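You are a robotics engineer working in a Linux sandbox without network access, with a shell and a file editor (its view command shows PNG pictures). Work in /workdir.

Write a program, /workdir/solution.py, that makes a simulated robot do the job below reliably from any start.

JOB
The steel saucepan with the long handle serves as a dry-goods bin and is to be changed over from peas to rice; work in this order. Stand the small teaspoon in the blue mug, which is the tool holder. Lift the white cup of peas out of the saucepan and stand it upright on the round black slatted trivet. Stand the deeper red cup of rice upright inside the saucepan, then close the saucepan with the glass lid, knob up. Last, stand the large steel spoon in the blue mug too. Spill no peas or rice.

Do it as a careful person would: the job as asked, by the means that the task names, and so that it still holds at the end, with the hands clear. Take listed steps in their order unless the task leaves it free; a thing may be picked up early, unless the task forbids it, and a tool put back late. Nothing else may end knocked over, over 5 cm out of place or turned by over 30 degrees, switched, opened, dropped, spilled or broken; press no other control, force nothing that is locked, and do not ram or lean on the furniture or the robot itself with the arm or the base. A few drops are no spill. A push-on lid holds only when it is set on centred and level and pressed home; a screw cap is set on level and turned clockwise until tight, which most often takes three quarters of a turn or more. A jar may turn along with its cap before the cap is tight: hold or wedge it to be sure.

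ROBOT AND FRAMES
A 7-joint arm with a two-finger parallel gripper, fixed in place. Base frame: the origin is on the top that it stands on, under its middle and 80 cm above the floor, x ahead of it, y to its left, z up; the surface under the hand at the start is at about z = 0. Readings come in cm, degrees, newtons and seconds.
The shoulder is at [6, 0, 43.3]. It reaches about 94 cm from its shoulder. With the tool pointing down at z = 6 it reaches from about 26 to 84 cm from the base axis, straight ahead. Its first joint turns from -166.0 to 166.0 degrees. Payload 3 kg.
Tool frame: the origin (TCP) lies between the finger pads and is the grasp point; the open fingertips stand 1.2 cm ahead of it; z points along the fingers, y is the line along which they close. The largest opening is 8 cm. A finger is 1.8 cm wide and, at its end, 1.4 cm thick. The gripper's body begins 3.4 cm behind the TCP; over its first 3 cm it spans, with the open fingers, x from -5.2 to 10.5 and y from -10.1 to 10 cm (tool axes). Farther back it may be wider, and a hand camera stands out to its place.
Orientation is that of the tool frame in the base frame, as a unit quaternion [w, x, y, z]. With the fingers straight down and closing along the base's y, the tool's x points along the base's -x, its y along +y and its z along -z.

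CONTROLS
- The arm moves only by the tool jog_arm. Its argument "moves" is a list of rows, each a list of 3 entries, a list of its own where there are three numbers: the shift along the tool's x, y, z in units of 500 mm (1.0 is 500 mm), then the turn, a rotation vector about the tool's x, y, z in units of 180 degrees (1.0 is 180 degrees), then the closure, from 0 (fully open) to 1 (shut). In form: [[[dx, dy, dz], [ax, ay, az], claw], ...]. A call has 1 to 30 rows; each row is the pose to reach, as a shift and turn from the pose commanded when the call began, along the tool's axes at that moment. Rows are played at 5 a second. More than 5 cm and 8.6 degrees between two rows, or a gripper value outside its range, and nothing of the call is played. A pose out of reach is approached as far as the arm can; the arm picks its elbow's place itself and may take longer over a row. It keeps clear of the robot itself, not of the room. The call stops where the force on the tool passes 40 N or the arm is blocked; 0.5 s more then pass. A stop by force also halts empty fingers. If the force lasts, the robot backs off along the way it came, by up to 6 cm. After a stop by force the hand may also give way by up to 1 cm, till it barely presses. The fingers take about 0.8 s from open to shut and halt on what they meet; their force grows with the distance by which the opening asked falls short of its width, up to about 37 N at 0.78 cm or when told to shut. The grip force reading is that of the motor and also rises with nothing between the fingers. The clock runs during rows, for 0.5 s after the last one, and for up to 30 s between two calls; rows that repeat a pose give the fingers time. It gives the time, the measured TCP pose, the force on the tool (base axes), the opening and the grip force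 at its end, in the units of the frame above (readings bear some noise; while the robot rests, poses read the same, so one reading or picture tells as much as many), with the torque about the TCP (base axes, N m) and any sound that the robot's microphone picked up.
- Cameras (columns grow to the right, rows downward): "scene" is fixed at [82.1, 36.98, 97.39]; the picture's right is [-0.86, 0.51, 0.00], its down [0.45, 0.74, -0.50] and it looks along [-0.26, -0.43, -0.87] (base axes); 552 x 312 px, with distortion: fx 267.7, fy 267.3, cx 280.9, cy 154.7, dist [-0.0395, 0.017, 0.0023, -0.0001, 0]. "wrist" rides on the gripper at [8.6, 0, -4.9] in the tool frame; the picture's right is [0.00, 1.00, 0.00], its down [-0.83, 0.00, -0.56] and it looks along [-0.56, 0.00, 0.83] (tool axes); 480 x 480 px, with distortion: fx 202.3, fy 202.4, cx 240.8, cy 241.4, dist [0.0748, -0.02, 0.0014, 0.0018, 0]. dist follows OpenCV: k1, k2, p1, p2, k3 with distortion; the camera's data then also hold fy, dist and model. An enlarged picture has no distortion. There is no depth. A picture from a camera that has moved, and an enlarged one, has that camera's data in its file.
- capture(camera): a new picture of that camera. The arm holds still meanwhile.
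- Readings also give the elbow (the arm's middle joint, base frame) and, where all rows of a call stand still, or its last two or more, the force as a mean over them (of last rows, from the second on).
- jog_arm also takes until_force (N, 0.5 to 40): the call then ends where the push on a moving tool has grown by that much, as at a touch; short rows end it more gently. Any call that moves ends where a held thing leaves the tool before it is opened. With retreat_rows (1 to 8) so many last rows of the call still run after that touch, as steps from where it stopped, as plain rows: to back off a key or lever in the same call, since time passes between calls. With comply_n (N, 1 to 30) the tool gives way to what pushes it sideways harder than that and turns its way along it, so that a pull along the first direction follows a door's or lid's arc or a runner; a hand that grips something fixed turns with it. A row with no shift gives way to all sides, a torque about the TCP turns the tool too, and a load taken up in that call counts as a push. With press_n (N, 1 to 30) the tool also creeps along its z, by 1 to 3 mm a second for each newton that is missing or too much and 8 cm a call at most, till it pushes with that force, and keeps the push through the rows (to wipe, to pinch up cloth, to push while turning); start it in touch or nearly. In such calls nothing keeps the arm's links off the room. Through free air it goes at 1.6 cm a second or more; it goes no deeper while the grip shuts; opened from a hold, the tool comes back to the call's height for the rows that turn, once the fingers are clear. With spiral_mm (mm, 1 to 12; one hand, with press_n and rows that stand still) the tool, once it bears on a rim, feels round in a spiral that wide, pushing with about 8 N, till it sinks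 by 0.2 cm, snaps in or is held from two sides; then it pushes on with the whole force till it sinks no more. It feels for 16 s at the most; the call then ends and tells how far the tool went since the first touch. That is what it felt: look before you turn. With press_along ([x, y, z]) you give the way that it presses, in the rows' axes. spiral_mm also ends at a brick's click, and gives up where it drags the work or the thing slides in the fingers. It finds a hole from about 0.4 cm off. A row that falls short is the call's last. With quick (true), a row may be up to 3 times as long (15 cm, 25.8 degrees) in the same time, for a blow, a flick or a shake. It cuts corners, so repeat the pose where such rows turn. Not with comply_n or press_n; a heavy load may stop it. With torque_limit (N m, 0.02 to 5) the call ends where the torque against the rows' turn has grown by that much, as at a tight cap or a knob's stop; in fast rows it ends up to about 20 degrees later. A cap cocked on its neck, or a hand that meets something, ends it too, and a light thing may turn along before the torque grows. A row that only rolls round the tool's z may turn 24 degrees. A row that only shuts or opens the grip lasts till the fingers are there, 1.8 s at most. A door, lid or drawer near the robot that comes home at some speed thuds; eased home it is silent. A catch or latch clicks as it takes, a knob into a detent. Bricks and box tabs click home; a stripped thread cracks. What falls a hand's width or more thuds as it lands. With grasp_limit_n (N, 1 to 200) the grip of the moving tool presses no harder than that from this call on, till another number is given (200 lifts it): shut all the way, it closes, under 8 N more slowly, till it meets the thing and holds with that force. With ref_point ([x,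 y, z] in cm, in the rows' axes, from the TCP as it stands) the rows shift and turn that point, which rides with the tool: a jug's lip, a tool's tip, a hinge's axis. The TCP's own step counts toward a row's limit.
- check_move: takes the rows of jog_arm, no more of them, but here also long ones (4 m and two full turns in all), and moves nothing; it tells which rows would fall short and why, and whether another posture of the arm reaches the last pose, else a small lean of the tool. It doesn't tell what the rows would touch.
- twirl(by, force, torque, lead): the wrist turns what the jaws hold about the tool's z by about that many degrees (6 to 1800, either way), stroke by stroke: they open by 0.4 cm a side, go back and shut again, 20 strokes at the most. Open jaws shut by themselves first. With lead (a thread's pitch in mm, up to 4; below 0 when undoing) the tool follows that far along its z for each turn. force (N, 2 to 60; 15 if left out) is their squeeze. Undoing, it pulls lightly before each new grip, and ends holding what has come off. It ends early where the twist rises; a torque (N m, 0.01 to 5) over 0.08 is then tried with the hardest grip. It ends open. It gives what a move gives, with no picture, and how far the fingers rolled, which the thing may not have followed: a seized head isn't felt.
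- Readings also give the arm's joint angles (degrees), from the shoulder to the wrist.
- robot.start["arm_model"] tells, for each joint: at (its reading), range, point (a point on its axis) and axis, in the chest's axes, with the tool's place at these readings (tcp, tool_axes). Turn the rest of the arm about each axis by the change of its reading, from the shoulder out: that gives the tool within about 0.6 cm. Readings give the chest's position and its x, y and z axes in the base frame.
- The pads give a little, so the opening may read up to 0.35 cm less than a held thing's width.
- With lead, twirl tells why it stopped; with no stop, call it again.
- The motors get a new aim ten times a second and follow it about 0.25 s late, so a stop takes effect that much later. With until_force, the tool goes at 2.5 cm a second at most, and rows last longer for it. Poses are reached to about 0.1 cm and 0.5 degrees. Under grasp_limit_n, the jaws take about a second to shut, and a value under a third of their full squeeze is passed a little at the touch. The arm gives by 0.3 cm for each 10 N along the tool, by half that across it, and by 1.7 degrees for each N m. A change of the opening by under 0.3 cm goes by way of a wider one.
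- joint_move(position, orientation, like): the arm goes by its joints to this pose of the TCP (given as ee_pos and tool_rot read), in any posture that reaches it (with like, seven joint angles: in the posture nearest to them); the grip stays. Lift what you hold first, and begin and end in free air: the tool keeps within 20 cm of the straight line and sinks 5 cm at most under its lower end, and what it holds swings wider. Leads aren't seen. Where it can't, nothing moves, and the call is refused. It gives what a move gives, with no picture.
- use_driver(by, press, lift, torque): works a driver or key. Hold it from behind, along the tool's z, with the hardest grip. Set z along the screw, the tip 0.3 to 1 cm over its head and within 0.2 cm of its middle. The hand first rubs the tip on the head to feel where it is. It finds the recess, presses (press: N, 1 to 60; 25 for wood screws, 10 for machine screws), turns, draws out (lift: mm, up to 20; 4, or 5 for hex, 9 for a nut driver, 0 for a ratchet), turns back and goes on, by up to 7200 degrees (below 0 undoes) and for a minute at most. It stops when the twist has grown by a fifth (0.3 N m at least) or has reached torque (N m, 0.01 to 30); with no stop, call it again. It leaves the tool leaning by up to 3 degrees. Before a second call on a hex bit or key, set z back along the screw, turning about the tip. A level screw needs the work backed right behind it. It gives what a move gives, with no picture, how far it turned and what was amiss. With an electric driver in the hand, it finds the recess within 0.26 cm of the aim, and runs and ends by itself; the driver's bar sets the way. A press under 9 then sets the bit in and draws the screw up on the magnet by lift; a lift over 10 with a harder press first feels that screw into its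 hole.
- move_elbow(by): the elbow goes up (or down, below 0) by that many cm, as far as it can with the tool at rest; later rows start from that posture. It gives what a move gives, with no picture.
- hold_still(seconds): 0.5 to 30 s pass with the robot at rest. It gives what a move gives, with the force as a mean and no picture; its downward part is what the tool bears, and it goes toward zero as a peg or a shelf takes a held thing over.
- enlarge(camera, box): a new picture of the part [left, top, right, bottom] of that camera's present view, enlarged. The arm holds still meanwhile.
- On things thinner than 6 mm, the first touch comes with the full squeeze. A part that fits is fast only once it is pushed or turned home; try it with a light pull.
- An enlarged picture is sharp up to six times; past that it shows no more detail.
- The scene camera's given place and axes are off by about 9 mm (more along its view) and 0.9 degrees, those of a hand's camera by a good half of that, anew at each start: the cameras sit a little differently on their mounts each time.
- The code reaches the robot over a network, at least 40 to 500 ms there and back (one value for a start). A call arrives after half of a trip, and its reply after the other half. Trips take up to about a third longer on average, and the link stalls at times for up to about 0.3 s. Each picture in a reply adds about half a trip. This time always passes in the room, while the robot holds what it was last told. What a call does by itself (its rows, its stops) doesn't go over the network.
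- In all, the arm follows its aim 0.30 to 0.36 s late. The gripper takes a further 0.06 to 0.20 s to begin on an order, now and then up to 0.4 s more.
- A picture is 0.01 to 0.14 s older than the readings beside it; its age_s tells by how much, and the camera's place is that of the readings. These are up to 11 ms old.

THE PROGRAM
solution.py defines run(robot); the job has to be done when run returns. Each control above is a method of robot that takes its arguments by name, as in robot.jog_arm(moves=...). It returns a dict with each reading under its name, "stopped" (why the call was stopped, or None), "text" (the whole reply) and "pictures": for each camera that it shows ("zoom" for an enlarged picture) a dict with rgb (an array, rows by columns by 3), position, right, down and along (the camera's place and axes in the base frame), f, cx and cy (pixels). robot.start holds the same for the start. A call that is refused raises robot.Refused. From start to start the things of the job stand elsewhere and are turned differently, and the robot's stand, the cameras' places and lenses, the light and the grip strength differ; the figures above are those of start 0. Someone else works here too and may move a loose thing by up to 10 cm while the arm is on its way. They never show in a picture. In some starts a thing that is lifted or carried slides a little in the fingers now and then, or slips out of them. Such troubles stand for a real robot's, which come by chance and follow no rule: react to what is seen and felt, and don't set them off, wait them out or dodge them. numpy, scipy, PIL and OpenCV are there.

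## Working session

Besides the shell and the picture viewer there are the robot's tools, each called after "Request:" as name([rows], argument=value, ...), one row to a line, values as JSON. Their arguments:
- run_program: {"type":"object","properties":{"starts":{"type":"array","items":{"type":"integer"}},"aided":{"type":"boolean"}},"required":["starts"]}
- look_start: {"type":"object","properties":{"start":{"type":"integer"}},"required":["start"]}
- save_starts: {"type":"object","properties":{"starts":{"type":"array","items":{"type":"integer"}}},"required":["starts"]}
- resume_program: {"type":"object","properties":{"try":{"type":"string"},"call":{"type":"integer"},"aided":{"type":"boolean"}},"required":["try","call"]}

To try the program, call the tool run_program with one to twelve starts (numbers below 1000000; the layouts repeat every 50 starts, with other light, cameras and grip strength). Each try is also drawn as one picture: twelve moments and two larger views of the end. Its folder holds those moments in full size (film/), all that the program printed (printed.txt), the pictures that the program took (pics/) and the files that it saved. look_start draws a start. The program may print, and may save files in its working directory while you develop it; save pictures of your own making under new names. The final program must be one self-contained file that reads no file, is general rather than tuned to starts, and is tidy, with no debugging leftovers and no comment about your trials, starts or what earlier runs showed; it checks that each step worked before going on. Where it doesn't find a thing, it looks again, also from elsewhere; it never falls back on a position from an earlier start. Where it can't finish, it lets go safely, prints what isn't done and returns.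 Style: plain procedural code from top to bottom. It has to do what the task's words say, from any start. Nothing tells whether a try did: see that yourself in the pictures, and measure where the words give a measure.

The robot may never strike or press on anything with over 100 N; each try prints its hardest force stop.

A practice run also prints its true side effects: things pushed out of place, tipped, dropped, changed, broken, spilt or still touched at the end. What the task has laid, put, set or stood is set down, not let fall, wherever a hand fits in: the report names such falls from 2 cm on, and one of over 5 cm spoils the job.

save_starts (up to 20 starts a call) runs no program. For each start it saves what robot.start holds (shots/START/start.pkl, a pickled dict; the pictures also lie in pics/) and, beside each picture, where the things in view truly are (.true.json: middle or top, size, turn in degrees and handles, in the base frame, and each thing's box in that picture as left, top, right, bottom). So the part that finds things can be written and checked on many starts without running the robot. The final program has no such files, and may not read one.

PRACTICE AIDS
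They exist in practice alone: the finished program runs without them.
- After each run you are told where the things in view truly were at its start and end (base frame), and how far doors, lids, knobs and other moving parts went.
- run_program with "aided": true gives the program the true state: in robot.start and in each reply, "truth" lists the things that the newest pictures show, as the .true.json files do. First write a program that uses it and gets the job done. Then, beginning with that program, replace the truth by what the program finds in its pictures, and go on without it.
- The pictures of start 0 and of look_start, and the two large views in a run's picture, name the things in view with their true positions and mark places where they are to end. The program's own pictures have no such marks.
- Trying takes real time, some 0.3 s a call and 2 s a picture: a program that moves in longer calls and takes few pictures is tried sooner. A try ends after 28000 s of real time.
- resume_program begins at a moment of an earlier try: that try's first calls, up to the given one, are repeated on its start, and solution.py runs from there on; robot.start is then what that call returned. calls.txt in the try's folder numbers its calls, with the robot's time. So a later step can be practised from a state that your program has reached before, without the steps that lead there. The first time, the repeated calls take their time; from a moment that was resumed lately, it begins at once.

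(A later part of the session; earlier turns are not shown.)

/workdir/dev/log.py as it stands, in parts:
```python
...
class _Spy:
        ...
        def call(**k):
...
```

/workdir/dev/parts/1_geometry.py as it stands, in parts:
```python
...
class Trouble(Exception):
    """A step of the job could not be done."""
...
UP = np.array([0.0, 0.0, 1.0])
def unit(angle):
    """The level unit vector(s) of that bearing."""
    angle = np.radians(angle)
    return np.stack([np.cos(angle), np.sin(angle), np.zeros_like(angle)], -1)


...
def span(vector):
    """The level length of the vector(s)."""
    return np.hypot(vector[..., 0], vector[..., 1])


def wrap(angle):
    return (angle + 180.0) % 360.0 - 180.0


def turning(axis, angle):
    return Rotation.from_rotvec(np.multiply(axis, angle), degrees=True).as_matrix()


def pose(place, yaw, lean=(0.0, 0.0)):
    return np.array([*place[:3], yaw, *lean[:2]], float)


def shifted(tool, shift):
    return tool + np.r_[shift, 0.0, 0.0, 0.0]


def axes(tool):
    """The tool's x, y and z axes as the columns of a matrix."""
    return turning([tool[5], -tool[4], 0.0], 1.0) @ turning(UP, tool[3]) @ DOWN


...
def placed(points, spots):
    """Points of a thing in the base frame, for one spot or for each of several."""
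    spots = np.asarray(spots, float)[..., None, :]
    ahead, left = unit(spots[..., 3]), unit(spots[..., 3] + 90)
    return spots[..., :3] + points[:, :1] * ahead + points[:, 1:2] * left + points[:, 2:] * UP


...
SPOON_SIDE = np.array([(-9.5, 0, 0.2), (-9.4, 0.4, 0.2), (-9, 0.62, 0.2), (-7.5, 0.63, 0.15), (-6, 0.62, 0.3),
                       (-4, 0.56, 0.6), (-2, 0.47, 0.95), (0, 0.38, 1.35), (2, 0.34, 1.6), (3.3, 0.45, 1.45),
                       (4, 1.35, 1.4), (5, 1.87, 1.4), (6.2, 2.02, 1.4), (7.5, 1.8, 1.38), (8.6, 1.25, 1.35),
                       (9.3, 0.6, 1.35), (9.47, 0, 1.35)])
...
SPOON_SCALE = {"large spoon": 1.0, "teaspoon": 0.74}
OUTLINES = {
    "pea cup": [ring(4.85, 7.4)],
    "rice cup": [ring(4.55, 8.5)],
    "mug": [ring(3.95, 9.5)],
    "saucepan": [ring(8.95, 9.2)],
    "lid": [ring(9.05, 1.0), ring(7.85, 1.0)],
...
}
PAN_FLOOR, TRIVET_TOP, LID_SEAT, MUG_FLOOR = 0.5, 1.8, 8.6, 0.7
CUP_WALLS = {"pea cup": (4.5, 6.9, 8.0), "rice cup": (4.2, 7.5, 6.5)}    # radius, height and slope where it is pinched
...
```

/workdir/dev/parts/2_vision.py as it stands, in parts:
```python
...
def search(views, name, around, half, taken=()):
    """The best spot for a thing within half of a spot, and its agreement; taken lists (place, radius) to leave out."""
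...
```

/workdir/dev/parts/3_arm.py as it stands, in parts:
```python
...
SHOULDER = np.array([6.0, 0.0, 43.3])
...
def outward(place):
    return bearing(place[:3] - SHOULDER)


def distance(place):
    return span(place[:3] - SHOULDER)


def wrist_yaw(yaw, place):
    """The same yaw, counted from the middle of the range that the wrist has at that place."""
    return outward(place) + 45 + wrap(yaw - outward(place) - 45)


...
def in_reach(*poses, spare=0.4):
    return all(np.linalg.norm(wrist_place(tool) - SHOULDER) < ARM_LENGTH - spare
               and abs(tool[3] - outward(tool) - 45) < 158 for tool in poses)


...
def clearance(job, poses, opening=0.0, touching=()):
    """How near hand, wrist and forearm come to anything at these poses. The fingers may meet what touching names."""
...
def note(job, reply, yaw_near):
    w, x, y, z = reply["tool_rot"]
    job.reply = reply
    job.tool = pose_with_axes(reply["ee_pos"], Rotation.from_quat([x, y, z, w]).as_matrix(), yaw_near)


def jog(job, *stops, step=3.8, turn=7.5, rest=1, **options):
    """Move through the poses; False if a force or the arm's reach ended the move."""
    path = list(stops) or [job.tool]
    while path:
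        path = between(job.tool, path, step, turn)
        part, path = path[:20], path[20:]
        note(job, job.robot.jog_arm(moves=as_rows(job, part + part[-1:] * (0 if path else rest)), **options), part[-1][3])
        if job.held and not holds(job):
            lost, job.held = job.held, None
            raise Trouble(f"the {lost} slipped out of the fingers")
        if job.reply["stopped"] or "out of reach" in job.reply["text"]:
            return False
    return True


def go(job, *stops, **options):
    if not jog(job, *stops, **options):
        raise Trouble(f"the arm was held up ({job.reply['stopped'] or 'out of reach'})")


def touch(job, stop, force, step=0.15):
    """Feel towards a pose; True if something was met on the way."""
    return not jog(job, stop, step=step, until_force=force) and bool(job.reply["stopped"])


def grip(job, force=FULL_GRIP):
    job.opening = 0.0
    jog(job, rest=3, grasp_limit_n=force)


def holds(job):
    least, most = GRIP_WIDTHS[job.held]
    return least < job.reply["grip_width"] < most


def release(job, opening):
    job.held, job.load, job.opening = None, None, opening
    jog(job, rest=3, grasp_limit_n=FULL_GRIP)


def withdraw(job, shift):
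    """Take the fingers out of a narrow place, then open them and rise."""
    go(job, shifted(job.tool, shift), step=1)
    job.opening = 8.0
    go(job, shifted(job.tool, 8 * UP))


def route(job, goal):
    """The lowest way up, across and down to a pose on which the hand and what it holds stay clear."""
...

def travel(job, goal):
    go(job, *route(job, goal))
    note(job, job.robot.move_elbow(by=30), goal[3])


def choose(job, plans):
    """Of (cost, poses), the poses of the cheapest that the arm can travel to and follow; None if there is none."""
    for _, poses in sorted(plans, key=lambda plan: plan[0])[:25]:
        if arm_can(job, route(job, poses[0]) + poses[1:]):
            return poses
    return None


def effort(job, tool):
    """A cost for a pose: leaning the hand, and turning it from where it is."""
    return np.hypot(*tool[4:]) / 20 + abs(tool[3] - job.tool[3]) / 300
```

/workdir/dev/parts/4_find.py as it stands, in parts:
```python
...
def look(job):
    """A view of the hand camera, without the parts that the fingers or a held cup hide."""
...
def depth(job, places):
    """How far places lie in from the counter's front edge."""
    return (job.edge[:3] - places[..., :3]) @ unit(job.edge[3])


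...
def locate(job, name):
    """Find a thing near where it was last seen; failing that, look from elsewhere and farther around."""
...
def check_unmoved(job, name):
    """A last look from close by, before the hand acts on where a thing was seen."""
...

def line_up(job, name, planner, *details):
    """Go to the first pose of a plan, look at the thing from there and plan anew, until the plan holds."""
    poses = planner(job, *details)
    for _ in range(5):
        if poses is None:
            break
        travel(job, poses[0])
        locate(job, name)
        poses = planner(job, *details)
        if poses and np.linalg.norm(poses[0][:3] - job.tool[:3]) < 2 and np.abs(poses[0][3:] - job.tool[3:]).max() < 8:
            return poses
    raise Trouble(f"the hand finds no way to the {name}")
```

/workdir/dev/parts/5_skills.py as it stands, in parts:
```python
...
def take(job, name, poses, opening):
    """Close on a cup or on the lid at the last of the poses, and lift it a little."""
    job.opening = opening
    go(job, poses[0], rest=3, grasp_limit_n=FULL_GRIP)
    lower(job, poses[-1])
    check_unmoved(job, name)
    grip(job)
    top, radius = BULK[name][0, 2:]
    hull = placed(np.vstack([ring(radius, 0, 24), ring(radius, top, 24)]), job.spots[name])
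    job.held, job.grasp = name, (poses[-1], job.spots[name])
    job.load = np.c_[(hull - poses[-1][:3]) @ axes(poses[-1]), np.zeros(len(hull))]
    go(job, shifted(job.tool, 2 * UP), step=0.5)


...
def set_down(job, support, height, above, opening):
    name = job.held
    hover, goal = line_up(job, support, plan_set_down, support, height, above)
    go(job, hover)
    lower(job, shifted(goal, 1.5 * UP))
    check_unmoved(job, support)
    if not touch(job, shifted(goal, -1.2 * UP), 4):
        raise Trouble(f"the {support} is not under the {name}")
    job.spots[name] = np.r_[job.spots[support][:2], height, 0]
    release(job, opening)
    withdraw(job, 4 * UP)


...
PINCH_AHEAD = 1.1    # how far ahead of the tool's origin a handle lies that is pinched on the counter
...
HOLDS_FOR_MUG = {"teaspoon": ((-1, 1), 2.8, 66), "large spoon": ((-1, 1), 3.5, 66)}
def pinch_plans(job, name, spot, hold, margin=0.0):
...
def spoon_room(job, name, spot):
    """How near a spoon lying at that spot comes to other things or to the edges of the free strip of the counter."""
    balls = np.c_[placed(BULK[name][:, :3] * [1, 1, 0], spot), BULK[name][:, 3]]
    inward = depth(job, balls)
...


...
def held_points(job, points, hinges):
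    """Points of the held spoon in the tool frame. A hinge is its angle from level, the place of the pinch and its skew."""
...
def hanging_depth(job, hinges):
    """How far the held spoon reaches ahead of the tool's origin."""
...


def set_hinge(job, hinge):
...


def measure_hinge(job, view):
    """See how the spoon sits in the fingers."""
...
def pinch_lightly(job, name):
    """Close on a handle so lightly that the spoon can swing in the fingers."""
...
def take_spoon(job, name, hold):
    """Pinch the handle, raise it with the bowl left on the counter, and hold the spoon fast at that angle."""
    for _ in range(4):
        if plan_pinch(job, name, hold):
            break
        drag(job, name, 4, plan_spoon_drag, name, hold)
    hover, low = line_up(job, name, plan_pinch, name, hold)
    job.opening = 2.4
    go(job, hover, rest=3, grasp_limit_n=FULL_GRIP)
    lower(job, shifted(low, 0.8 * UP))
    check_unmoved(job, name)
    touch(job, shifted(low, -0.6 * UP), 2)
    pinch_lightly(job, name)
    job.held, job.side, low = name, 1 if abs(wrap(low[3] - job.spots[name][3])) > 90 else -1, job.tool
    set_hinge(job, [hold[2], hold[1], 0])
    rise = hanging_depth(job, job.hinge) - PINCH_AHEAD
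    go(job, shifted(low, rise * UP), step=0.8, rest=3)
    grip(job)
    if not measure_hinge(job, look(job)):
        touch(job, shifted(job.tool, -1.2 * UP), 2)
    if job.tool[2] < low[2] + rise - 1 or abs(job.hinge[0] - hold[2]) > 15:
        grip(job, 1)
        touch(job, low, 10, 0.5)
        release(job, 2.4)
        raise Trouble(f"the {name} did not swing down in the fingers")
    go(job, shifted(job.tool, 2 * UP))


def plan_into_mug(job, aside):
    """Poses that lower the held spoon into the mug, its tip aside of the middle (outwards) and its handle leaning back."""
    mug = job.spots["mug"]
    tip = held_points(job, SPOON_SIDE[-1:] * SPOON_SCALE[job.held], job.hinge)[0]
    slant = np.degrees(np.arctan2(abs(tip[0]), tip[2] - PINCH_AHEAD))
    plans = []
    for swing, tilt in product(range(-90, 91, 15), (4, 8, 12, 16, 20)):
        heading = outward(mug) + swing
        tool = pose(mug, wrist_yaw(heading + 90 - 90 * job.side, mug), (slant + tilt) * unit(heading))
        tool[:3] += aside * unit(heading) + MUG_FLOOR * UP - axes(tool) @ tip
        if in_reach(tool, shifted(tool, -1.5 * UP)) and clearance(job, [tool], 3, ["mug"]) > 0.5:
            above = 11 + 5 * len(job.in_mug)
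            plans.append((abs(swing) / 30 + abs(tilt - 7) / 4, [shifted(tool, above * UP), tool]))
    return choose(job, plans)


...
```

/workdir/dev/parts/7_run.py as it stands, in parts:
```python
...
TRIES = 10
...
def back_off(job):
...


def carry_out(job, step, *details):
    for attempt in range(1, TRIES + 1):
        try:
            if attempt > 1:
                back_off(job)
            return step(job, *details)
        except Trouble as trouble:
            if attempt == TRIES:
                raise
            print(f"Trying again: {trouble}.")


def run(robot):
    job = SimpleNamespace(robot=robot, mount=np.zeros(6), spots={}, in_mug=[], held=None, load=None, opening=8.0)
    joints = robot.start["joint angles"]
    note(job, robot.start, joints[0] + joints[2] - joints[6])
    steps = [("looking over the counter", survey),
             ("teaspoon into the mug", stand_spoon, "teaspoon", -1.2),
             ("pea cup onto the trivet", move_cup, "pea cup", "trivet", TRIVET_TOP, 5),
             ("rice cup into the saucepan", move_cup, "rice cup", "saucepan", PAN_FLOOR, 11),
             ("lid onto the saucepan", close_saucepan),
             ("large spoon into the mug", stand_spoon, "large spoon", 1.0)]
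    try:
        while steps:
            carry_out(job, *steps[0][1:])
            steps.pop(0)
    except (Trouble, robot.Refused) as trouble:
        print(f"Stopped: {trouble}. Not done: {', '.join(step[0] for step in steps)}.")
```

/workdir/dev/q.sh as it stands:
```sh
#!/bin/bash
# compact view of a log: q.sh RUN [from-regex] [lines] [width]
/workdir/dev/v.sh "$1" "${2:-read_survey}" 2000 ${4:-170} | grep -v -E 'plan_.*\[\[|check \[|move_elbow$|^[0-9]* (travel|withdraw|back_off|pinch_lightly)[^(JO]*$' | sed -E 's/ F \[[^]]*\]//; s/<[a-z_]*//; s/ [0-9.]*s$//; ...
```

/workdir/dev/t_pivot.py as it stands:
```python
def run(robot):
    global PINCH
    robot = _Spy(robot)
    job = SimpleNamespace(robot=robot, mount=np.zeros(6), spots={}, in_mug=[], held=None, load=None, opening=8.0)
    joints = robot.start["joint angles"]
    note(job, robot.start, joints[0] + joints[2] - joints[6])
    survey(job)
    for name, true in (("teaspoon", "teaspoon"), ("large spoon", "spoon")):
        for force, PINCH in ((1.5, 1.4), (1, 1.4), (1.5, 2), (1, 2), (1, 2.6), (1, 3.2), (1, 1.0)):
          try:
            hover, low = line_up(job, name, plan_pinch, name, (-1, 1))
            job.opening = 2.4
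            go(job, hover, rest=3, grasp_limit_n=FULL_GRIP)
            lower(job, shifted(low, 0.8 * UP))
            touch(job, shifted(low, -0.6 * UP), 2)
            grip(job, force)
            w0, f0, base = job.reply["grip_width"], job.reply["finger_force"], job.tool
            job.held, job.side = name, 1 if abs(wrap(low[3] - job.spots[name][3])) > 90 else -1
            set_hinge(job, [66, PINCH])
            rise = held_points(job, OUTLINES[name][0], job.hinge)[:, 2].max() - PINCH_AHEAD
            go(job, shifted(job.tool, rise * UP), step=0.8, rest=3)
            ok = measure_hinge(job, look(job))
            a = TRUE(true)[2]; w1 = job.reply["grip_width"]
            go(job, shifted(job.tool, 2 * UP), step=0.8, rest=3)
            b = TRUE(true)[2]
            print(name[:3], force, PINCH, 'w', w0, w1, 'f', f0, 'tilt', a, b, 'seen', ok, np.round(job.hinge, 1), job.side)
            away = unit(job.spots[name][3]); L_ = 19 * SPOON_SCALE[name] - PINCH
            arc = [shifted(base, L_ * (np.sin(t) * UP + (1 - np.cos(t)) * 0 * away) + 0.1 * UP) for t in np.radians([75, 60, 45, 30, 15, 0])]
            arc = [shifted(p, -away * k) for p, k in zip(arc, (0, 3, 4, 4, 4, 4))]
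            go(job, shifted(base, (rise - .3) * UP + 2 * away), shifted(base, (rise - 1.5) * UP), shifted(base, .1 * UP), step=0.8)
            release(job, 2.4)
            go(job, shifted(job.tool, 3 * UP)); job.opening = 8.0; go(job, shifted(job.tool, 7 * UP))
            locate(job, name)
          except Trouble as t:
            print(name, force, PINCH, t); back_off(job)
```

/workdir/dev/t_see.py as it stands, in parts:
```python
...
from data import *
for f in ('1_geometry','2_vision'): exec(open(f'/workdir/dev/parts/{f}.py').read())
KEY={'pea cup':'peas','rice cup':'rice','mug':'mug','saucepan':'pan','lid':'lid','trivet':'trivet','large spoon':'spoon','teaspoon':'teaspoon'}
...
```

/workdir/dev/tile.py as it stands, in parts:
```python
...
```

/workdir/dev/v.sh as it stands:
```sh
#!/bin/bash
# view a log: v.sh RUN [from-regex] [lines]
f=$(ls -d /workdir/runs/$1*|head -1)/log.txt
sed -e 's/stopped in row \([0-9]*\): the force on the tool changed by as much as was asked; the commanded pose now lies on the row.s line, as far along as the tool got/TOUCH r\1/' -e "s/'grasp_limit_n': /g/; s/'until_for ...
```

Request:
resume_program(try="035_start9", call=123, aided=true)

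```text
start 9: the program ran to its end; ended at 270 s after 23 calls; force stops 0; side effects: saucepan lid is still touched; picture: runs/037_start9/film.png
truly, at the start (base frame, cm): teaspoon middle [69.3, 5.9, 0.7], turned 62.0 degrees; mug middle [75.0, -22.8, 4.8], turned -90.0 degrees; cup of peas middle [57.0, -19.0, 4.3], turned 180.0 degrees; trivet middle [40.0, 3.0, 0.9], turned 180.0 degrees; cup of rice middle [39.3, -18.4, 4.3], turned -130.0 degrees; saucepan middle [57.0, -27.3, 4.9], turned -90.0 degrees; saucepan lid middle [89.3, 1.6, 2.9], turned -174.0 degrees; spoon middle [55.2, 2.9, 0.9], turned 78.0 degrees
truly, at the end (base frame, cm): teaspoon middle [76.1, -21.1, 6.5], turned 167.0 degrees; mug middle [75.0, -22.8, 4.8], turned -90.0 degrees; cup of peas middle [40.0, 3.1, 5.6], turned 178.0 degrees; trivet middle [40.0, 3.0, 0.9], turned 180.0 degrees; cup of rice middle [57.1, -19.0, 4.8], turned -121.0 degrees; saucepan middle [56.9, -27.5, 4.9], turned -92.0 degrees; saucepan lid middle [57.1, -19.5, 12.0], turned 141.0 degrees; spoon middle [55.2, 2.9, 0.9], turned 78.0 degrees; mortar middle [75.0, -38.0, 4.3], turned 180.0 degrees; garlic bulb middle [88.0, -21.0, 4.4], turned -160.0 degrees; steel bowl middle [65.0, -52.0, 4.3], turned 180.0 degrees; pestle middle [45.0, -55.0, 1.9], turned 180.0 degrees; carrot middle [98.0, -31.0, 3.4], turned -172.0 degrees; peeled quail egg middle [88.8, -43.3, 1.7], turned 0.0 degrees; left burner knob middle [15.0, -18.9, 5.1], turned to 0.0 degrees (shut 0.0, open 160.0); wooden board middle [98.0, -25.0, 0.9], turned -178.0 degrees
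truly, parts that move: left burner knob turns from 0 (shut) to 160 (open) degrees: 0 at the start, 0 to 0 on the way, 0 at the end
start [ 56.87 -18.91  13.97] [-0.1, 0.2, -2.8] ([57.0, -19.1, 12.0], 0) ([57.0, -27.3, 4.9], 0)
press [ 56.9  -18.92  13.96] [1.1, -0.3, 1.9] ([57.1, -19.1, 12.0], 0) ([57.0, -27.3, 4.9], 0)
(0.4, 0) [ 57.2  -18.95  13.95] [-2.8, 0.5, -0.4] ([57.4, -19.1, 12.0], 0) ([57.0, -27.3, 4.9], 0)
(0.8, 0) [ 57.74 -18.9   14.02] [-3.5, 0.0, 0.7] ([57.9, -19.0, 12.0], 0) ([57.4, -27.3, 4.9], 0)
(1.2, 0) [ 58.07 -18.92  14.04] [-4.4, -0.2, 1.0] ([58.2, -19.1, 12.0], 1) ([57.6, -27.3, 4.9], 0)
(0, 0) [ 57.05 -18.89  13.97] [3.9, 0.5, -0.1] ([57.2, -19.0, 12.0], 0) ([57.4, -27.3, 4.9], 0)
(-0.6, 0) [ 56.32 -18.89  14.02] [3.2, 0.0, 0.1] ([56.5, -19.0, 12.0], 0) ([56.7, -27.4, 4.9], 0)
(-1.2, 0) [ 56.2  -18.81  14.09] [2.3, 1.0, 2.9] ([56.3, -19.0, 12.1], 0) ([56.6, -27.3, 4.9], 0)
(0, 0) [ 56.84 -18.94  13.97] [0.5, 0.3, -2.8] ([57.0, -19.1, 12.0], 0) ([56.6, -27.3, 4.9], 0)
(0, 0.8) [ 56.93 -18.28  13.99] [-1.6, -3.3, -0.4] ([57.1, -18.4, 12.0], 0) ([56.9, -27.1, 4.9], 0)
(0, -0.8) [ 57.01 -19.34  14.  ] [2.7, 2.3, -0.7] ([57.1, -19.5, 12.0], 0) ([56.9, -27.5, 4.9], 0)
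```

```bash
cd /workdir
cat > dev/pic.py <<'EOF'
import sys,glob,re
# pic.py RUN call... -> file names of the captures at those call numbers
d=sorted(glob.glob('/workdir/runs/%s*'%sys.argv[1]))[0]
caps=[int(l.split()[0]) for l in open(d+'/calls.txt') if 'capture' in l]
files=sorted(glob.glob(d+'/pics/*_wrist.png'),key=lambda f:int(re.findall(r'(\d+)_wrist',f)[0]))[1:]
for c in sys.argv[2:]:
    k=min(range(len(caps)),key=lambda i:abs(caps[i]-int(c))); print(files[k])
EOF
for r in 035_start9 035_start26; do dev/v.sh $r read_survey 2000 100 | grep -A4 'release<stand' | head -6; done
```

```text
47 release<stand_spoon {g200} [71.67,-20.05,12.69] F [0.3,0.7,0.6] w 3.03 teaspoon([72.2,-20.2,7.5],
48 withdraw<stand_spoon [69.31,-19.35,15.93] F [0.4,-0.4,0.4] w 3.03 
49 withdraw<stand_spoon [69.31,-19.32,23.84] F [0.0,0.4,-0.1] w 7.98 
 * search ('mug',[74.9,-20.94,0.0,0.0],0.82) 0.0s
 * plan_cup_pinch [[56.9,-14.4,7.4,179.8,-0.0,-8.0]] 0.2s
76 release<stand_spoon {g200} [68.13,-23.24,13.26] F [0.3,0.7,0.4] w 3.0 teaspoon([72.5,-25.0,6.7],1
77 withdraw<stand_spoon [65.85,-22.32,16.3] F [0.5,0.0,0.3] w 3.0 
78 withdraw<stand_spoon [65.91,-22.56,24.25] F [-0.9,0.0,0.2] w 7.99 
 * search ('mug',[71.21,-24.42,0.0,0.0],0.82) 0.0s
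 * plan_cup_pinch [[57.0,-14.4,7.4,180.0,0.0,-8.0]] 0.2s
--
```

```bash
cd /workdir && python3 dev/tile.py /tmp/a.png 3 0.9 $(python3 dev/pic.py 035_start9 39 50 165) $(python3 dev/pic.py 035_start26 68 79 385)
```

```text
(no output)
```

View /tmp/a.png

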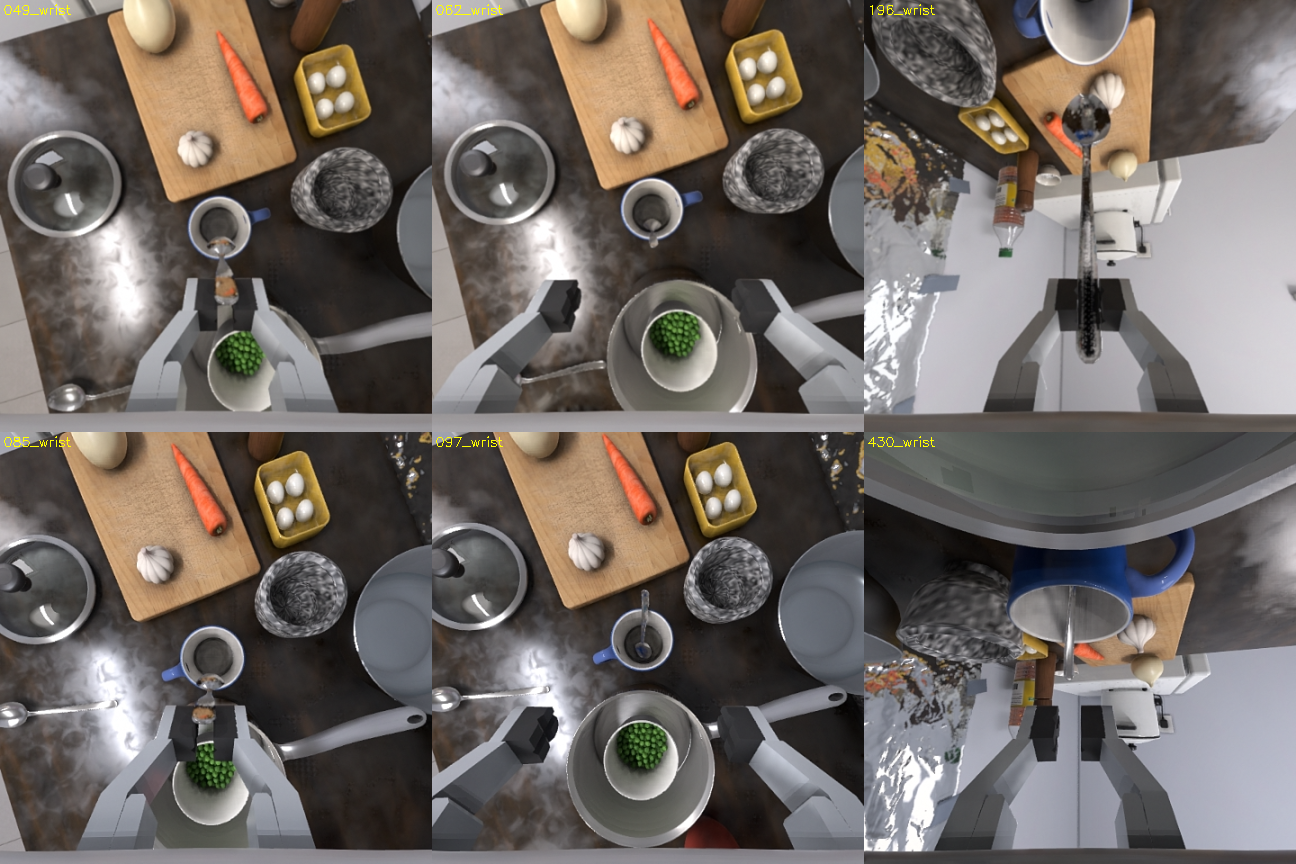

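```bash
cd /workdir && cat > dev/ed.py <<'EOF'
G,V,A,F,S,W,R=['/workdir/dev/parts/'+n for n in ('1_geometry.py','2_vision.py','3_arm.py','4_find.py','5_skills.py','6_walk.py','7_run.py')]
def sub(p, a, b):
    s=open(p).read(); assert s.count(a)==1, (p,s.count(a),a); open(p,'w').write(s.replace(a,b))
def fn(p, name, text):
    """replace a top-level function"""
    import re
    s=open(p).read(); m=re.search(r'^def %s\(.*?(?=^\n\n\S|\Z)'%name, s, re.S|re.M); assert m, name
    open(p,'w').write(s[:m.start()]+text.lstrip('\n')+s[m.end():])
EOF
python3 - <<'EOF'
import sys; sys.path.insert(0,'dev')
from ed import *
sub(G,'0.5, 1.8, 8.6, 0.7','0.5, 1.8, 9.1, 0.7')
sub(A,'''        if job.held and not holds(job):''','''        if job.held and (not holds(job) or "left the tool" in str(job.reply["stopped"])):''')
sub(A,'''def choose(job''','''def straighten_arm(job):
    """Near its base the arm may wind its shoulder round; unwind it high over the counter."""
    if not job.held and abs(job.reply["joint angles"][2]) > 50:
        jog(job, shifted(job.tool, max(0, 40 - job.tool[2]) * UP))
        home = pose(50 * unit(job.edge[3] - 90) + 42 * UP, job.edge[3] - 45)
        x, y, z, w = Rotation.from_matrix(axes(home)).as_quat().tolist()
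        like = [job.edge[3] - 90, 10, 0, 110, 0, 60, -45]
        note(job, job.robot.joint_move(position=home[:3].tolist(), orientation=[w, x, y, z], like=like), home[3])


def choose(job''')
fn(F,'line_up','''
def line_up(job, name, planner, *details):
    """Go to the first pose of a plan, look at the thing from there and plan anew, until the thing stays where it was seen."""
    for _ in range(4):
        poses, before = planner(job, *details), job.spots[name]
        if poses is None:
            break
        travel(job, poses[0])
        locate(job, name)
        poses = span(job.spots[name] - before) < 1.5 and planner(job, *details)
        if poses:
            travel(job, poses[0])
            return poses
    raise Trouble(f"the hand finds no way to the {name}")
''')
fn(A,'travel','''
def travel(job, goal):
    if np.linalg.norm(goal[:3] - job.tool[:3]) < 2 and np.abs(goal[3:] - job.tool[3:]).max() < 8:
        go(job, goal)
    else:
        go(job, *route(job, goal))
        note(job, job.robot.move_elbow(by=30), goal[3])
''')
sub(S,'''    job.held, job.grasp = name, (poses[-1], job.spots[name])
''','''    across = axes(job.tool)[:, 0]    # the fingers centre the thing only along the line on which they close
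    job.held, job.grasp = name, (shifted(poses[-1], across * (across @ (job.tool - poses[-1])[:3])), job.spots[name])
''')
sub(S,'''    hover, goal = line_up(job, support, plan_set_down, support, height, above)
    go(job, hover)
''','''    _, goal = line_up(job, support, plan_set_down, support, height, above)
''')
sub(S,'''    touch(job, shifted(low, -0.6 * UP), 2)
    pinch_lightly''','''    touch(job, shifted(low, -0.6 * UP), 2)
    go(job, shifted(job.tool, 0.06 * UP))
    pinch_lightly''')
s=open(S).read()
a=s.index("    job.held, job.side, low = name"); b=s.index("def plan_into_mug")
s=s[:a]+'''    job.held, job.side = name, 1 if abs(wrap(low[3] - job.spots[name][3])) > 90 else -1
    set_hinge(job, [hold[2], hold[1], 0])
    go(job, shifted(job.tool, (hanging_depth(job, job.hinge) - PINCH_AHEAD) * UP), step=0.8, rest=3)
    grip(job)
    measure_hinge(job, look(job))
    go(job, shifted(job.tool, 2 * UP))


def plan_lay_down(job):
    """Poses that lay the held spoon on a free spot, clear of the lid's way, where it can be pinched again."""
    name, hold = job.held, ((job.side,), *HOLDS_FOR_MUG[job.held][1:])
    lean = max(0, job.hinge[0] - 55)
    plans = []
    for far, inward, turn in product(range(46, 76, 3), (7, 11, 15, 19), range(0, 360, 30)):
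        place = SHOULDER * [1, 1, 0] + far * unit(job.edge[3] - 90)
        spot = np.r_[place + (depth(job, place) - inward) * unit(job.edge[3]), job.edge[3] + turn]
        room = min(spoon_room(job, name, spot), 72 - distance(placed(SPOON_SIDE * SPOON_SCALE[name], spot)).max())
        for cost, (_, low) in pinch_plans(job, name, spot, hold, 1) if room > 1 else []:
            start = pose(low, low[3], lean * unit(spot[3]))
            start[2] -= np.min(held_points(job, OUTLINES[name][0], job.hinge) @ axes(start)[2]) + low[2]
            plans.append((cost - min(room, 4) + effort(job, start), [shifted(start, 3 * UP), start, low]))
    return choose(job, plans)


def lay_down(job):
    name, poses = job.held, plan_lay_down(job)
    if poses is None:
        raise Trouble(f"there is no room to lay the {name} down")
    above, start, low = poses
    travel(job, above)
    go(job, start, step=1)
    grip(job, 1)
    yaw = low[3] + 90 + 90 * job.side
    job.held, job.spots[name] = None, np.r_[low[:2] + (9.5 * SPOON_SCALE[name] - job.hinge[1]) * unit(yaw)[:2], 0, yaw]
    jog(job, shifted(low, 0.4 * UP), step=0.8, turn=3, until_force=10)
    release(job, 2.4)
    withdraw(job, 3 * UP)
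    locate(job, name)


'''+s[b:]
open(S,'w').write(s)
fn(S,'plan_into_mug','''
def plan_into_mug(job):
    """Poses to see the mug from and to lower the held spoon into it, with its handle leaning back a little."""
    mug = job.spots["mug"]
    tip = held_points(job, SPOON_SIDE[-1:] * SPOON_SCALE[job.held], job.hinge)[0]
    slant = np.degrees(np.arctan2(job.side * tip[0], tip[2] - PINCH_AHEAD))
    plans = []
    for swing, tilt in product(range(-90, 91, 15), (4, 8, 12, 16, 20)):
        heading = outward(mug) + swing
        tool = pose(mug, wrist_yaw(heading + 90 - 90 * job.side, mug), (slant + tilt) * unit(heading))
        ahead = 1.0 if job.in_mug else tilt / 7 - 2
        aside = 0.7 * np.sin(2.1 * job.attempt) * len(job.in_mug)
        tool[:3] += ahead * unit(heading) + aside * unit(heading + 90) + MUG_FLOOR * UP - axes(tool) @ tip
        if in_reach(tool, shifted(tool, -1.5 * UP)) and clearance(job, [tool], 3, ["mug"]) > 0.5:
            above = shifted(tool, (11 + 5 * len(job.in_mug)) * UP)
            plans.append((abs(swing) / 30 + abs(tilt - 7) / 4, [shifted(above, -8 * (job.side > 0) * unit(heading)), above, tool]))
    return choose(job, plans)
''')
fn(S,'stand_spoon','''
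def stand_spoon(job, name):
    if job.held == name and not plan_into_mug(job):
        lay_down(job)
    if job.held != name:
        take_spoon(job, name, HOLDS_FOR_MUG[name])
    line_up(job, "mug", plan_into_mug)
    measure_hinge(job, look(job))
    poses = plan_into_mug(job)
    if poses is None:
        raise Trouble("the hand finds no way to the mug")
    go(job, poses[1])
    if not touch(job, shifted(poses[2], -2.5 * UP), 2, 0.4) or job.tool[2] > poses[2][2] + 1.5:
        go(job, shifted(job.tool, (poses[1][2] - job.tool[2]) * UP), step=1.5)
        raise Trouble(f"the {name} does not go down onto the mug's floor")
    check_unmoved(job, "mug")
    release(job, 3.0)
    job.in_mug.append(name)
    del job.spots[name]
    withdraw(job, -4 * axes(job.tool)[:, 2])
''')
sub(R,'"teaspoon", -1.2)','"teaspoon")'); sub(R,'"large spoon", 1.0)','"large spoon")')
sub(R,'''    for attempt in range(1, TRIES + 1):
        try:
            if attempt > 1:
                back_off(job)
            return step(job, *details)
        except Trouble as trouble:
            if attempt == TRIES:''','''    for job.attempt in range(TRIES):
        try:
            if job.attempt:
                back_off(job)
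            if job.spots:
                straighten_arm(job)
            return step(job, *details)
        except Trouble as trouble:
            if job.attempt == TRIES - 1:''')
EOF
dev/build.sh dev/log.py
cat > /tmp/m.py <<'EOF'
import sys; sys.path.insert(0,'/workdir')
exec(''.join(open('/workdir/dev/parts/'+n).read() for n in ('1_geometry.py','2_vision.py','3_arm.py')))
r,t=np.meshgrid(np.linspace(0,1,17),np.radians(np.arange(0,360,3)))
B=np.stack([3.15*r*np.cos(t),1.95*r*np.sin(t),4.3-np.sqrt(4.3**2-(3.15*r)**2)],-1).reshape(-1,3)
T=np.stack([3.15*r*np.cos(t),1.95*r*np.sin(t),1.37+0*r],-1).reshape(-1,3)
def pen(obl,pitch,roll):
    S=turning([0,1,0],pitch)@turning([1,0,0],roll)
    b=B@S.T; tp=T@S.T; z0=b[:,2].min(); P=np.vstack([b,tp]); P[:,2]-=z0
    u=unit(-obl); f=P[np.argmax(P@u)]
    for d in np.arange(0,1.0,.02):
        c=f+(9-d)*u
        if ((span(P-c)<9)&(P[:,2]>0.7)).any(): break
    return d,f[2]
def via(obl,slope):
    u=unit(-obl);S=turning([-u[1],u[0],0],slope); return np.degrees(np.arcsin(-S[2,0])),np.degrees(np.arctan2(S[2,1],S[2,2]))
print('known: tip25',pen(0,25,0),'tip33',pen(0,33,0),'obl25 pure',pen(25,33,0))
for o,s in((30,36),(30,44),(45,42)): print(o,s,np.round(via(o,s)),pen(o,*via(o,s)))
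for o in (15,30,45,60,75,90,105):
    print(o,'  '.join('p%d:'%p+'/'.join('%.2f'%pen(o,p,ro)[0] for ro in (15,25,35,45)) for p in (18,25,32,39)))
print('lifted front height')
for o in (0,30,45,60,75,90): print(o,[ (p,ro,round(pen(o,p,ro)[1],2)) for p,ro in (via(o,13) if 0 else (13,0),(13,8),(13,15),(13,22),(18,22))])
EOF
python3 /tmp/m.py
```

```text
1070 solution.py
known: tip25 (np.float64(0.88), np.float64(0.3156730994469914)) tip33 (np.float64(0.9), np.float64(0.12950370042049675)) obl25 pure (np.float64(0.46), np.float64(0.21347177538663298))
30 36 [31. 20.] (np.float64(0.8), np.float64(0.1182631172180666))
30 44 [37. 26.] (np.float64(0.64), np.float64(0.034592949525101835))
45 42 [28. 32.] (np.float64(0.62), np.float64(0.09445337610044213))
15 p18:0.24/0.10/0.04/0.02  p25:0.60/0.26/0.10/0.02  p32:0.72/0.34/0.14/0.04  p39:0.70/0.40/0.14/0.04
30 p18:0.48/0.26/0.14/0.04  p25:0.82/0.50/0.24/0.08  p32:0.86/0.60/0.32/0.12  p39:0.72/0.64/0.32/0.14
45 p18:0.60/0.52/0.34/0.12  p25:0.58/0.78/0.48/0.22  p32:0.48/0.78/0.58/0.28  p39:0.30/0.58/0.58/0.32
60 p18:0.26/0.66/0.62/0.36  p25:0.16/0.54/0.70/0.52  p32:0.14/0.36/0.60/0.54  p39:0.04/0.16/0.36/0.46
75 p18:0.02/0.22/0.52/0.62  p25:0.02/0.10/0.30/0.48  p32:0.02/0.04/0.12/0.22  p39:0.02/0.02/0.02/0.08
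90 p18:0.02/0.02/0.04/0.12  p25:0.02/0.02/0.02/0.02  p32:0.02/0.02/0.02/0.02  p39:0.02/0.02/0.02/0.02
105 p18:0.02/0.02/0.02/0.02  p25:0.02/0.02/0.02/0.02  p32:0.02/0.02/0.02/0.02  p39:0.02/0.02/0.02/0.02
lifted front height
0 [(13, 0, np.float64(0.74)), (13, 8, np.float64(0.74)), (13, 15, np.float64(0.78)), (13, 22, np.float64(0.8)), (18, 22, np.float64(0.61))]
30 [(13, 0, np.float64(0.79)), (13, 8, np.float64(0.7)), (13, 15, np.float64(0.63)), (13, 22, np.float64(0.61)), (18, 22, np.float64(0.43))]
45 [(13, 0, np.float64(0.85)), (13, 8, np.float64(0.71)), (13, 15, np.float64(0.6)), (13, 22, np.float64(0.52)), (18, 22, np.float64(0.36))]
60 [(13, 0, np.float64(0.97)), (13, 8, np.float64(0.78)), (13, 15, np.float64(0.61)), (13, 22, np.float64(0.47)), (18, 22, np.float64(0.37))]
75 [(13, 0, np.float64(1.16)), (13, 8, np.float64(0.92)), (13, 15, np.float64(0.72)), (13, 22, np.float64(0.54)), (18, 22, np.float64(0.52))]
90 [(13, 0, np.float64(1.45)), (13, 8, np.float64(1.19)), (13, 15, np.float64(0.97)), (13, 22, np.float64(0.76)), (18, 22, np.float64(0.85))]
```

Request:
run_program(starts=[9,26,3], aided=true)

```text
start 9: the program ran to its end; ended at 620 s after 347 calls; force stops 0; side effects: none; picture: runs/038_start9/film.png
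truly, at the start (base frame, cm): teaspoon middle [69.3, 5.9, 0.7], turned 62.0 degrees; mug middle [75.0, -22.8, 4.8], turned -90.0 degrees; cup of peas middle [57.0, -19.0, 4.3], turned 180.0 degrees; trivet middle [40.0, 3.0, 0.9], turned 180.0 degrees; cup of rice middle [39.3, -18.4, 4.3], turned -130.0 degrees; saucepan middle [57.0, -27.3, 4.9], turned -90.0 degrees; saucepan lid middle [89.3, 1.6, 2.9], turned -174.0 degrees; spoon middle [55.2, 2.9, 0.9], turned 78.0 degrees
truly, at the end (base frame, cm): teaspoon middle [72.9, -20.5, 7.0], turned -28.0 degrees; mug middle [75.0, -22.8, 4.8], turned -90.0 degrees; cup of peas middle [40.0, 3.2, 5.6], turned 178.0 degrees; trivet middle [40.0, 3.0, 0.9], turned 180.0 degrees; cup of rice middle [57.1, -19.0, 4.8], turned -115.0 degrees; saucepan middle [57.0, -27.3, 4.9], turned -90.0 degrees; saucepan lid middle [57.1, -19.1, 12.0], turned -174.0 degrees; spoon middle [72.2, -20.8, 9.2], turned -16.0 degrees; mortar middle [75.0, -38.0, 4.3], turned 180.0 degrees; garlic bulb middle [88.0, -21.0, 4.4], turned -160.0 degrees; carrot middle [98.0, -31.0, 3.4], turned -172.0 degrees; wooden board middle [98.0, -25.0, 0.9], turned -178.0 degrees; peeled quail egg middle [88.8, -43.3, 1.7], turned 0.0 degrees; steel bowl middle [65.0, -52.0, 4.3], turned 180.0 degrees; peeled quail egg middle [88.8, -46.8, 1.7], turned -17.0 degrees; peeled quail egg middle [93.2, -43.3, 1.7], turned -162.0 degrees
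truly, parts that move: right pot cupboard door turns from 0 (shut) to 108 (open) degrees: 0 at the start, 0 to 0 on the way, 0 at the end; left pot cupboard door turns from 0 (shut) to 108 (open) degrees: 0 at the start, 0 to 0 on the way, 0 at the end; left burner knob turns from 0 (shut) to 160 (open) degrees: 0 at the start, 0 to 0 on the way, 0 at the end
Trying again: the teaspoon slipped out of the fingers.
Trying again: the teaspoon slipped out of the fingers.
Trying again: the teaspoon slipped out of the fingers.
Trying again: the teaspoon slipped out of the fingers.
Trying again: the teaspoon slipped out of the fingers.
Trying again: the hand finds no way to the teaspoon.
Trying again: the hand finds no way to the mug.
Trying again: the hand finds no way to the mug.

start 26: the program ran to its end; ended at 324 s after 171 calls; force stops 0; side effects: none; picture: runs/038_start26/film.png
truly, at the start (base frame, cm): teaspoon middle [50.7, 8.1, 0.7], turned 10.0 degrees; mug middle [71.3, -22.6, 4.8], turned 91.0 degrees; cup of peas middle [57.0, -19.0, 4.3], turned 180.0 degrees; trivet middle [25.9, 3.4, 0.9], turned -23.0 degrees; cup of rice middle [39.3, -23.2, 4.3], turned -23.0 degrees; saucepan middle [57.0, -27.3, 4.9], turned -90.0 degrees; saucepan lid middle [91.7, -1.3, 2.9], turned 6.0 degrees; spoon middle [72.2, 2.4, 0.9], turned 74.0 degrees; aluminium pot middle [15.0, -41.5, 18.4], turned -180.0 degrees; left burner knob middle [15.0, -18.9, 5.1], turned to 0.0 degrees (shut 0.0, open 160.0); quail egg middle [12.9, -46.3, 20.3], turned -171.0 degrees; burner cap middle [15.0, -41.5, 10.8], turned 180.0 degrees; pan support middle [13.7, -41.5, 11.0], turned 180.0 degrees; skimmer middle [6.3, -38.5, 24.2], turned 149.0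 degrees; pestle middle [45.0, -55.0, 1.9], turned -180.0 degrees
truly, at the end (base frame, cm): teaspoon middle [68.5, -23.7, 7.5], turned -20.0 degrees; mug middle [71.3, -22.6, 4.8], turned 91.0 degrees; cup of peas middle [25.9, 3.3, 5.6], turned 135.0 degrees; trivet middle [25.9, 3.4, 0.9], turned -22.0 degrees; cup of rice middle [56.8, -18.9, 4.8], turned -7.0 degrees; saucepan middle [57.0, -27.3, 4.9], turned -90.0 degrees; saucepan lid middle [57.0, -19.3, 12.0], turned -39.0 degrees; spoon middle [74.6, -25.8, 9.1], turned 160.0 degrees; mortar middle [75.0, -38.0, 4.3], turned 180.0 degrees; garlic bulb middle [88.0, -21.0, 4.4], turned -160.0 degrees; steel bowl middle [65.0, -52.0, 4.3], turned 180.0 degrees; carrot middle [98.0, -31.0, 3.4], turned -172.0 degrees; peeled quail egg middle [88.8, -43.3, 1.7], turned 0.0 degrees; wooden board middle [98.0, -25.0, 0.9], turned -178.0 degrees; peeled quail egg middle [88.8, -46.7, 1.7], turned -17.0 degrees; peeled quail egg middle [93.2, -43.3, 1.7], turned -162.0 degrees
truly, parts that move: left burner knob turns from 0 (shut) to 160 (open) degrees: 0 at the start, 0 to 0 on the way, 0 at the end

start 3: the program ran to its end; ended at 700 s after 387 calls; force stops 2, the hardest at 40 N; side effects: none; picture: runs/038_start3/film.png
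truly, at the start (base frame, cm): teaspoon middle [74.0, 3.0, 0.7], turned 180.0 degrees; mug middle [80.0, -22.8, 4.8], turned -90.0 degrees; cup of peas middle [62.0, -19.0, 4.3], turned 180.0 degrees; trivet middle [25.9, 2.2, 0.9], turned -112.0 degrees; cup of rice middle [44.2, -11.2, 4.3], turned 85.0 degrees; saucepan middle [62.0, -27.3, 4.9], turned -90.0 degrees; saucepan lid middle [96.3, 1.9, 2.9], turned -113.0 degrees; spoon middle [61.3, 2.1, 0.9], turned -75.0 degrees
truly, at the end (base frame, cm): teaspoon middle [80.8, -22.4, 6.7], turned 171.0 degrees; mug middle [80.0, -22.8, 4.8], turned -90.0 degrees; cup of peas middle [26.0, 2.2, 5.6], turned 135.0 degrees; trivet middle [25.9, 2.2, 0.9], turned -112.0 degrees; cup of rice middle [62.1, -19.0, 4.8], turned 85.0 degrees; saucepan middle [62.0, -27.3, 4.9], turned -90.0 degrees; saucepan lid middle [61.9, -19.1, 12.0], turned -113.0 degrees; spoon middle [82.9, -21.4, 8.5], turned 154.0 degrees; garlic bulb middle [93.0, -21.0, 4.4], turned -160.0 degrees; mortar middle [80.0, -38.0, 4.3], turned 180.0 degrees; carrot middle [103.0, -31.0, 3.4], turned -172.0 degrees; wooden board middle [103.0, -25.0, 0.9], turned -178.0 degrees; peeled quail egg middle [93.8, -43.3, 1.7], turned 0.0 degrees; steel bowl middle [70.0, -52.0, 4.3], turned 180.0 degrees; peeled quail egg middle [93.8, -46.8, 1.7], turned -17.0 degrees; peeled quail egg middle [98.2, -43.3, 1.7], turned -162.0 degrees
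truly, parts that move: left pot cupboard door turns from 0 (shut) to 108 (open) degrees: 0 at the start, 0 to 0 on the way, 0 at the end; right pot cupboard door turns from 0 (shut) to 108 (open) degrees: 0 at the start, 0 to 0 on the way, 0 at the end; left burner knob turns from 0 (shut) to 160 (open) degrees: 0 at the start, 0 to 0 on the way, 0 at the end; top counter unit drawer slides from 0 (shut) to 475 (open) mm: 0 at the start, 0 to 0 on the way, 0 at the end
Trying again: the teaspoon slipped out of the fingers.
Trying again: the hand finds no way to the teaspoon.
Trying again: the large spoon slipped out of the fingers.
Trying again: the large spoon slipped out of the fingers.
Trying again: the large spoon slipped out of the fingers.
Trying again: the large spoon slipped out of the fingers.
Trying again: the large spoon slipped out of the fingers.
Trying again: the large spoon slipped out of the fingers.
Trying again: the large spoon slipped out of the fingers.
```

```bash
cd /workdir && cat > dev/slips.sh <<'EOF'
#!/bin/bash
for r in "$@"; do echo "== $r"; /workdir/dev/v.sh $r read_survey 3000 260 | grep -E '^[0-9]* (grip<pinch|pinch_lightly.* f[0-9]|take_spoon<[a-z_]* \[)|left the tool|its limit' | sed -E 's/ F \[[^]]*\]//; s/; the commanded pose is now the measured one//; s/stopped in//; s/<[a-z_]*//; s/the held thing //; s/\(the readings.*stop\)//; s/ \[[-0-9.]*,[-0-9.]*,/ [z /' | cut -c1-130; done
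EOF
chmod +x dev/slips.sh; dev/slips.sh 038_start9 038_start3 | head -110
```

```text
== 038_start9
28 take_spoon [z 1.35] w 2.41 
29 grip {g200} [z 1.37] w 0.74 teaspoon([69.2,5.9,0.7],62.0,2)
31 pinch_lightly [z 1.37] w 0.86 f1.2 teaspoon([69.2,5.9,0.7],62.0,2)
33 pinch_lightly [z 1.37] w 0.85 f4.0  row 3: left the tool teaspoon([69.2,5.9,0.7],62.0,2)
37 pinch_lightly [z 1.36] w 0.9 f2.5 teaspoon([69.2,5.9,0.7],62.0,2)
38 take_spoon [z 11.26] w 0.8 teaspoon([68.8,5.5,0.7],61.0,13)
53 take_spoon [z 1.34] w 2.41 
54 grip {g200} [z 1.37] w 0.66 
56 pinch_lightly [z 1.38] w 0.85 f3.4 
57 take_spoon [z 3.04] w 0.79  row 5: left the tool teaspoon([69.2,5.2,0.7],58.0,18)
71 take_spoon [z 1.22] w 2.42 
72 grip {g200} [z 1.22] w 0.69 
74 pinch_lightly [z 1.24] w 0.83 f2.5 
75 take_spoon [z 11.16] w 0.78 teaspoon([68.5,5.6,0.7],60.0,13)
90 take_spoon [z 1.25] w 2.41 
91 grip {g200} [z 1.26] w 0.7 teaspoon([68.5,5.6,0.7],58.0,15)
93 pinch_lightly [z 1.28] w 0.81 f2.9 teaspoon([68.3,5.6,0.7],64.0,21)
94 take_spoon [z 11.26] w 0.77 teaspoon([68.0,5.6,0.7],66.0,5)
109 take_spoon [z 1.24] w 2.38 
110 grip {g200} [z 1.33] w 0.74 teaspoon([67.8,5.7,0.7],66.0,4)
114 pinch_lightly [z 1.32] w 0.86 f3.0 teaspoon([67.8,5.6,0.7],66.0,3)
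115 take_spoon [z 9.42] w 0.8  row 13: left the tool teaspoon([66.5,2.6,0.7],64.0,2)
151 take_spoon [z 1.22] w 2.35 
152 grip {g200} [z 1.22] w 0.75 teaspoon([66.4,4.6,0.7],64.0,6)
154 pinch_lightly [z 1.22] w 0.89 f0.9 
156 pinch_lightly [z 1.22] w 0.83 f3.5 
157 take_spoon [z 11.3] w 0.84 f4.8 teaspoon([65.4,2.5,6.2],65.0,64)
160 take_spoon [z 13.37] w 0.78 teaspoon([65.4,2.6,8.3],66.0,64)
282 take_spoon [z 1.24] w 2.4 
283 grip {g200} [z 1.27] w 1.05 
285 pinch_lightly [z 1.27] w 1.19 f1.7 
286 take_spoon [z 14.73] w 1.2 f2.3 spoon([56.5,0.1,8.1],78.0,61)
289 take_spoon [z 16.77] w 1.08 spoon([56.5,0.2,10.1],78.0,61)
== 038_start3
27 take_spoon [z 1.35] w 2.42 
28 grip {g200} [z 1.35] w 0.8 f29.9 teaspoon([74.0,2.9,0.7],-180.0,3)
32 pinch_lightly [z 1.35] w 0.9 f2.4 
33 take_spoon [z 11.25] w 0.81 teaspoon([79.5,2.8,0.7],-180.0,13)
70 take_spoon [z 1.22] w 2.34 
71 grip {g200} [z 1.22] w 0.79 
75 pinch_lightly [z 1.22] w 0.9 f1.2 
79 pinch_lightly [z 1.22] w 0.89 f2.5 
80 take_spoon [z 11.21] w 0.89 f2.1 teaspoon([69.7,3.8,6.0],-177.0,60)
83 take_spoon [z 13.22] w 0.8 f29.7 teaspoon([69.5,3.9,8.0],-177.0,60)
160 drag {p10} [z 2.61] w 1.39 f0.5  row 4: the force on the tool passed its limit at 40 N  saucepanlid([96.5,1.8,2.9],-113.0,0)
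161 drag {p10} [z 2.57] w 0.0  row 18: the force on the tool passed its limit at 40 N  saucepanlid([87.9,1.5,2.9],-113.0,0)
203 take_spoon [z 1.24] w 2.4 
204 grip {g200} [z 1.25] w 1.04 
206 pinch_lightly [z 1.27] w 1.15 f1.1 spoon([60.9,1.9,0.9],-72.0,15)
210 pinch_lightly [z 1.26] w 1.15 f1.5 
211 take_spoon [z 14.89] w 1.08 spoon([61.1,2.2,0.9],-71.0,14)
226 take_spoon [z 1.3] w 2.4 
227 grip {g200} [z 1.3] w 1.05 f29.7 
229 pinch_lightly [z 1.3] w 1.14 f0.9 
233 pinch_lightly [z 1.29] w 1.13 f2.0 
234 take_spoon [z 14.94] w 1.07 spoon([60.7,2.2,0.9],-72.0,17)
249 take_spoon [z 1.22] w 2.31 
250 grip {g200} [z 1.31] w 1.03 
252 pinch_lightly [z 1.3] w 1.16 f0.9 
254 pinch_lightly [z 1.29] w 1.18 f2.1 
255 take_spoon [z 14.95] w 1.09 spoon([60.8,2.4,0.9],-71.0,17)
270 take_spoon [z 1.24] w 2.45 
271 grip {g200} [z 1.34] w 1.04 
273 pinch_lightly [z 1.33] w 1.19 f1.1 
277 pinch_lightly [z 1.32] w 1.16 f1.5 
278 take_spoon [z 14.92] w 1.08 spoon([61.2,2.8,0.9],-69.0,14)
293 take_spoon [z 1.24] w 2.38 
294 grip {g200} [z 1.34] w 1.03 
298 pinch_lightly [z 1.33] w 1.16 f1.3 
300 pinch_lightly [z 1.33] w 1.15 f2.6 
301 take_spoon [z 2.35] w 1.02  row 4: left the tool 
315 take_spoon [z 1.24] w 2.34 
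316 grip {g200} [z 1.24] w 1.06 f29.7 
318 pinch_lightly [z 1.28] w 1.18 f1.2 
322 pinch_lightly [z 1.27] w 1.14 f2.4 
323 take_spoon [z 14.88] w 1.12 spoon([61.8,3.5,0.9],-63.0,14)
338 take_spoon [z 1.24] w 2.4 
339 grip {g200} [z 1.25] w 1.03 f29.8 spoon([62.0,3.5,0.9],-63.0,11)
341 pinch_lightly [z 1.24] w 1.17 f0.7 
343 pinch_lightly [z 1.24] w 1.17 f2.1 
344 take_spoon [z 14.81] w 1.08 spoon([61.6,3.5,0.9],-65.0,4)
359 take_spoon [z 1.25] w 2.44 
360 grip {g200} [z 1.24] w 1.07 f29.6 
362 pinch_lightly [z 1.24] w 1.21 f0.9 
366 pinch_lightly [z 1.23] w 1.18 f1.9 
367 take_spoon [z 14.89] w 1.19 f2.9 spoon([60.4,6.1,8.2],-66.0,62)
370 take_spoon [z 16.86] w 1.09 f27.4 spoon([60.5,6.0,10.2],-66.0,62)
```

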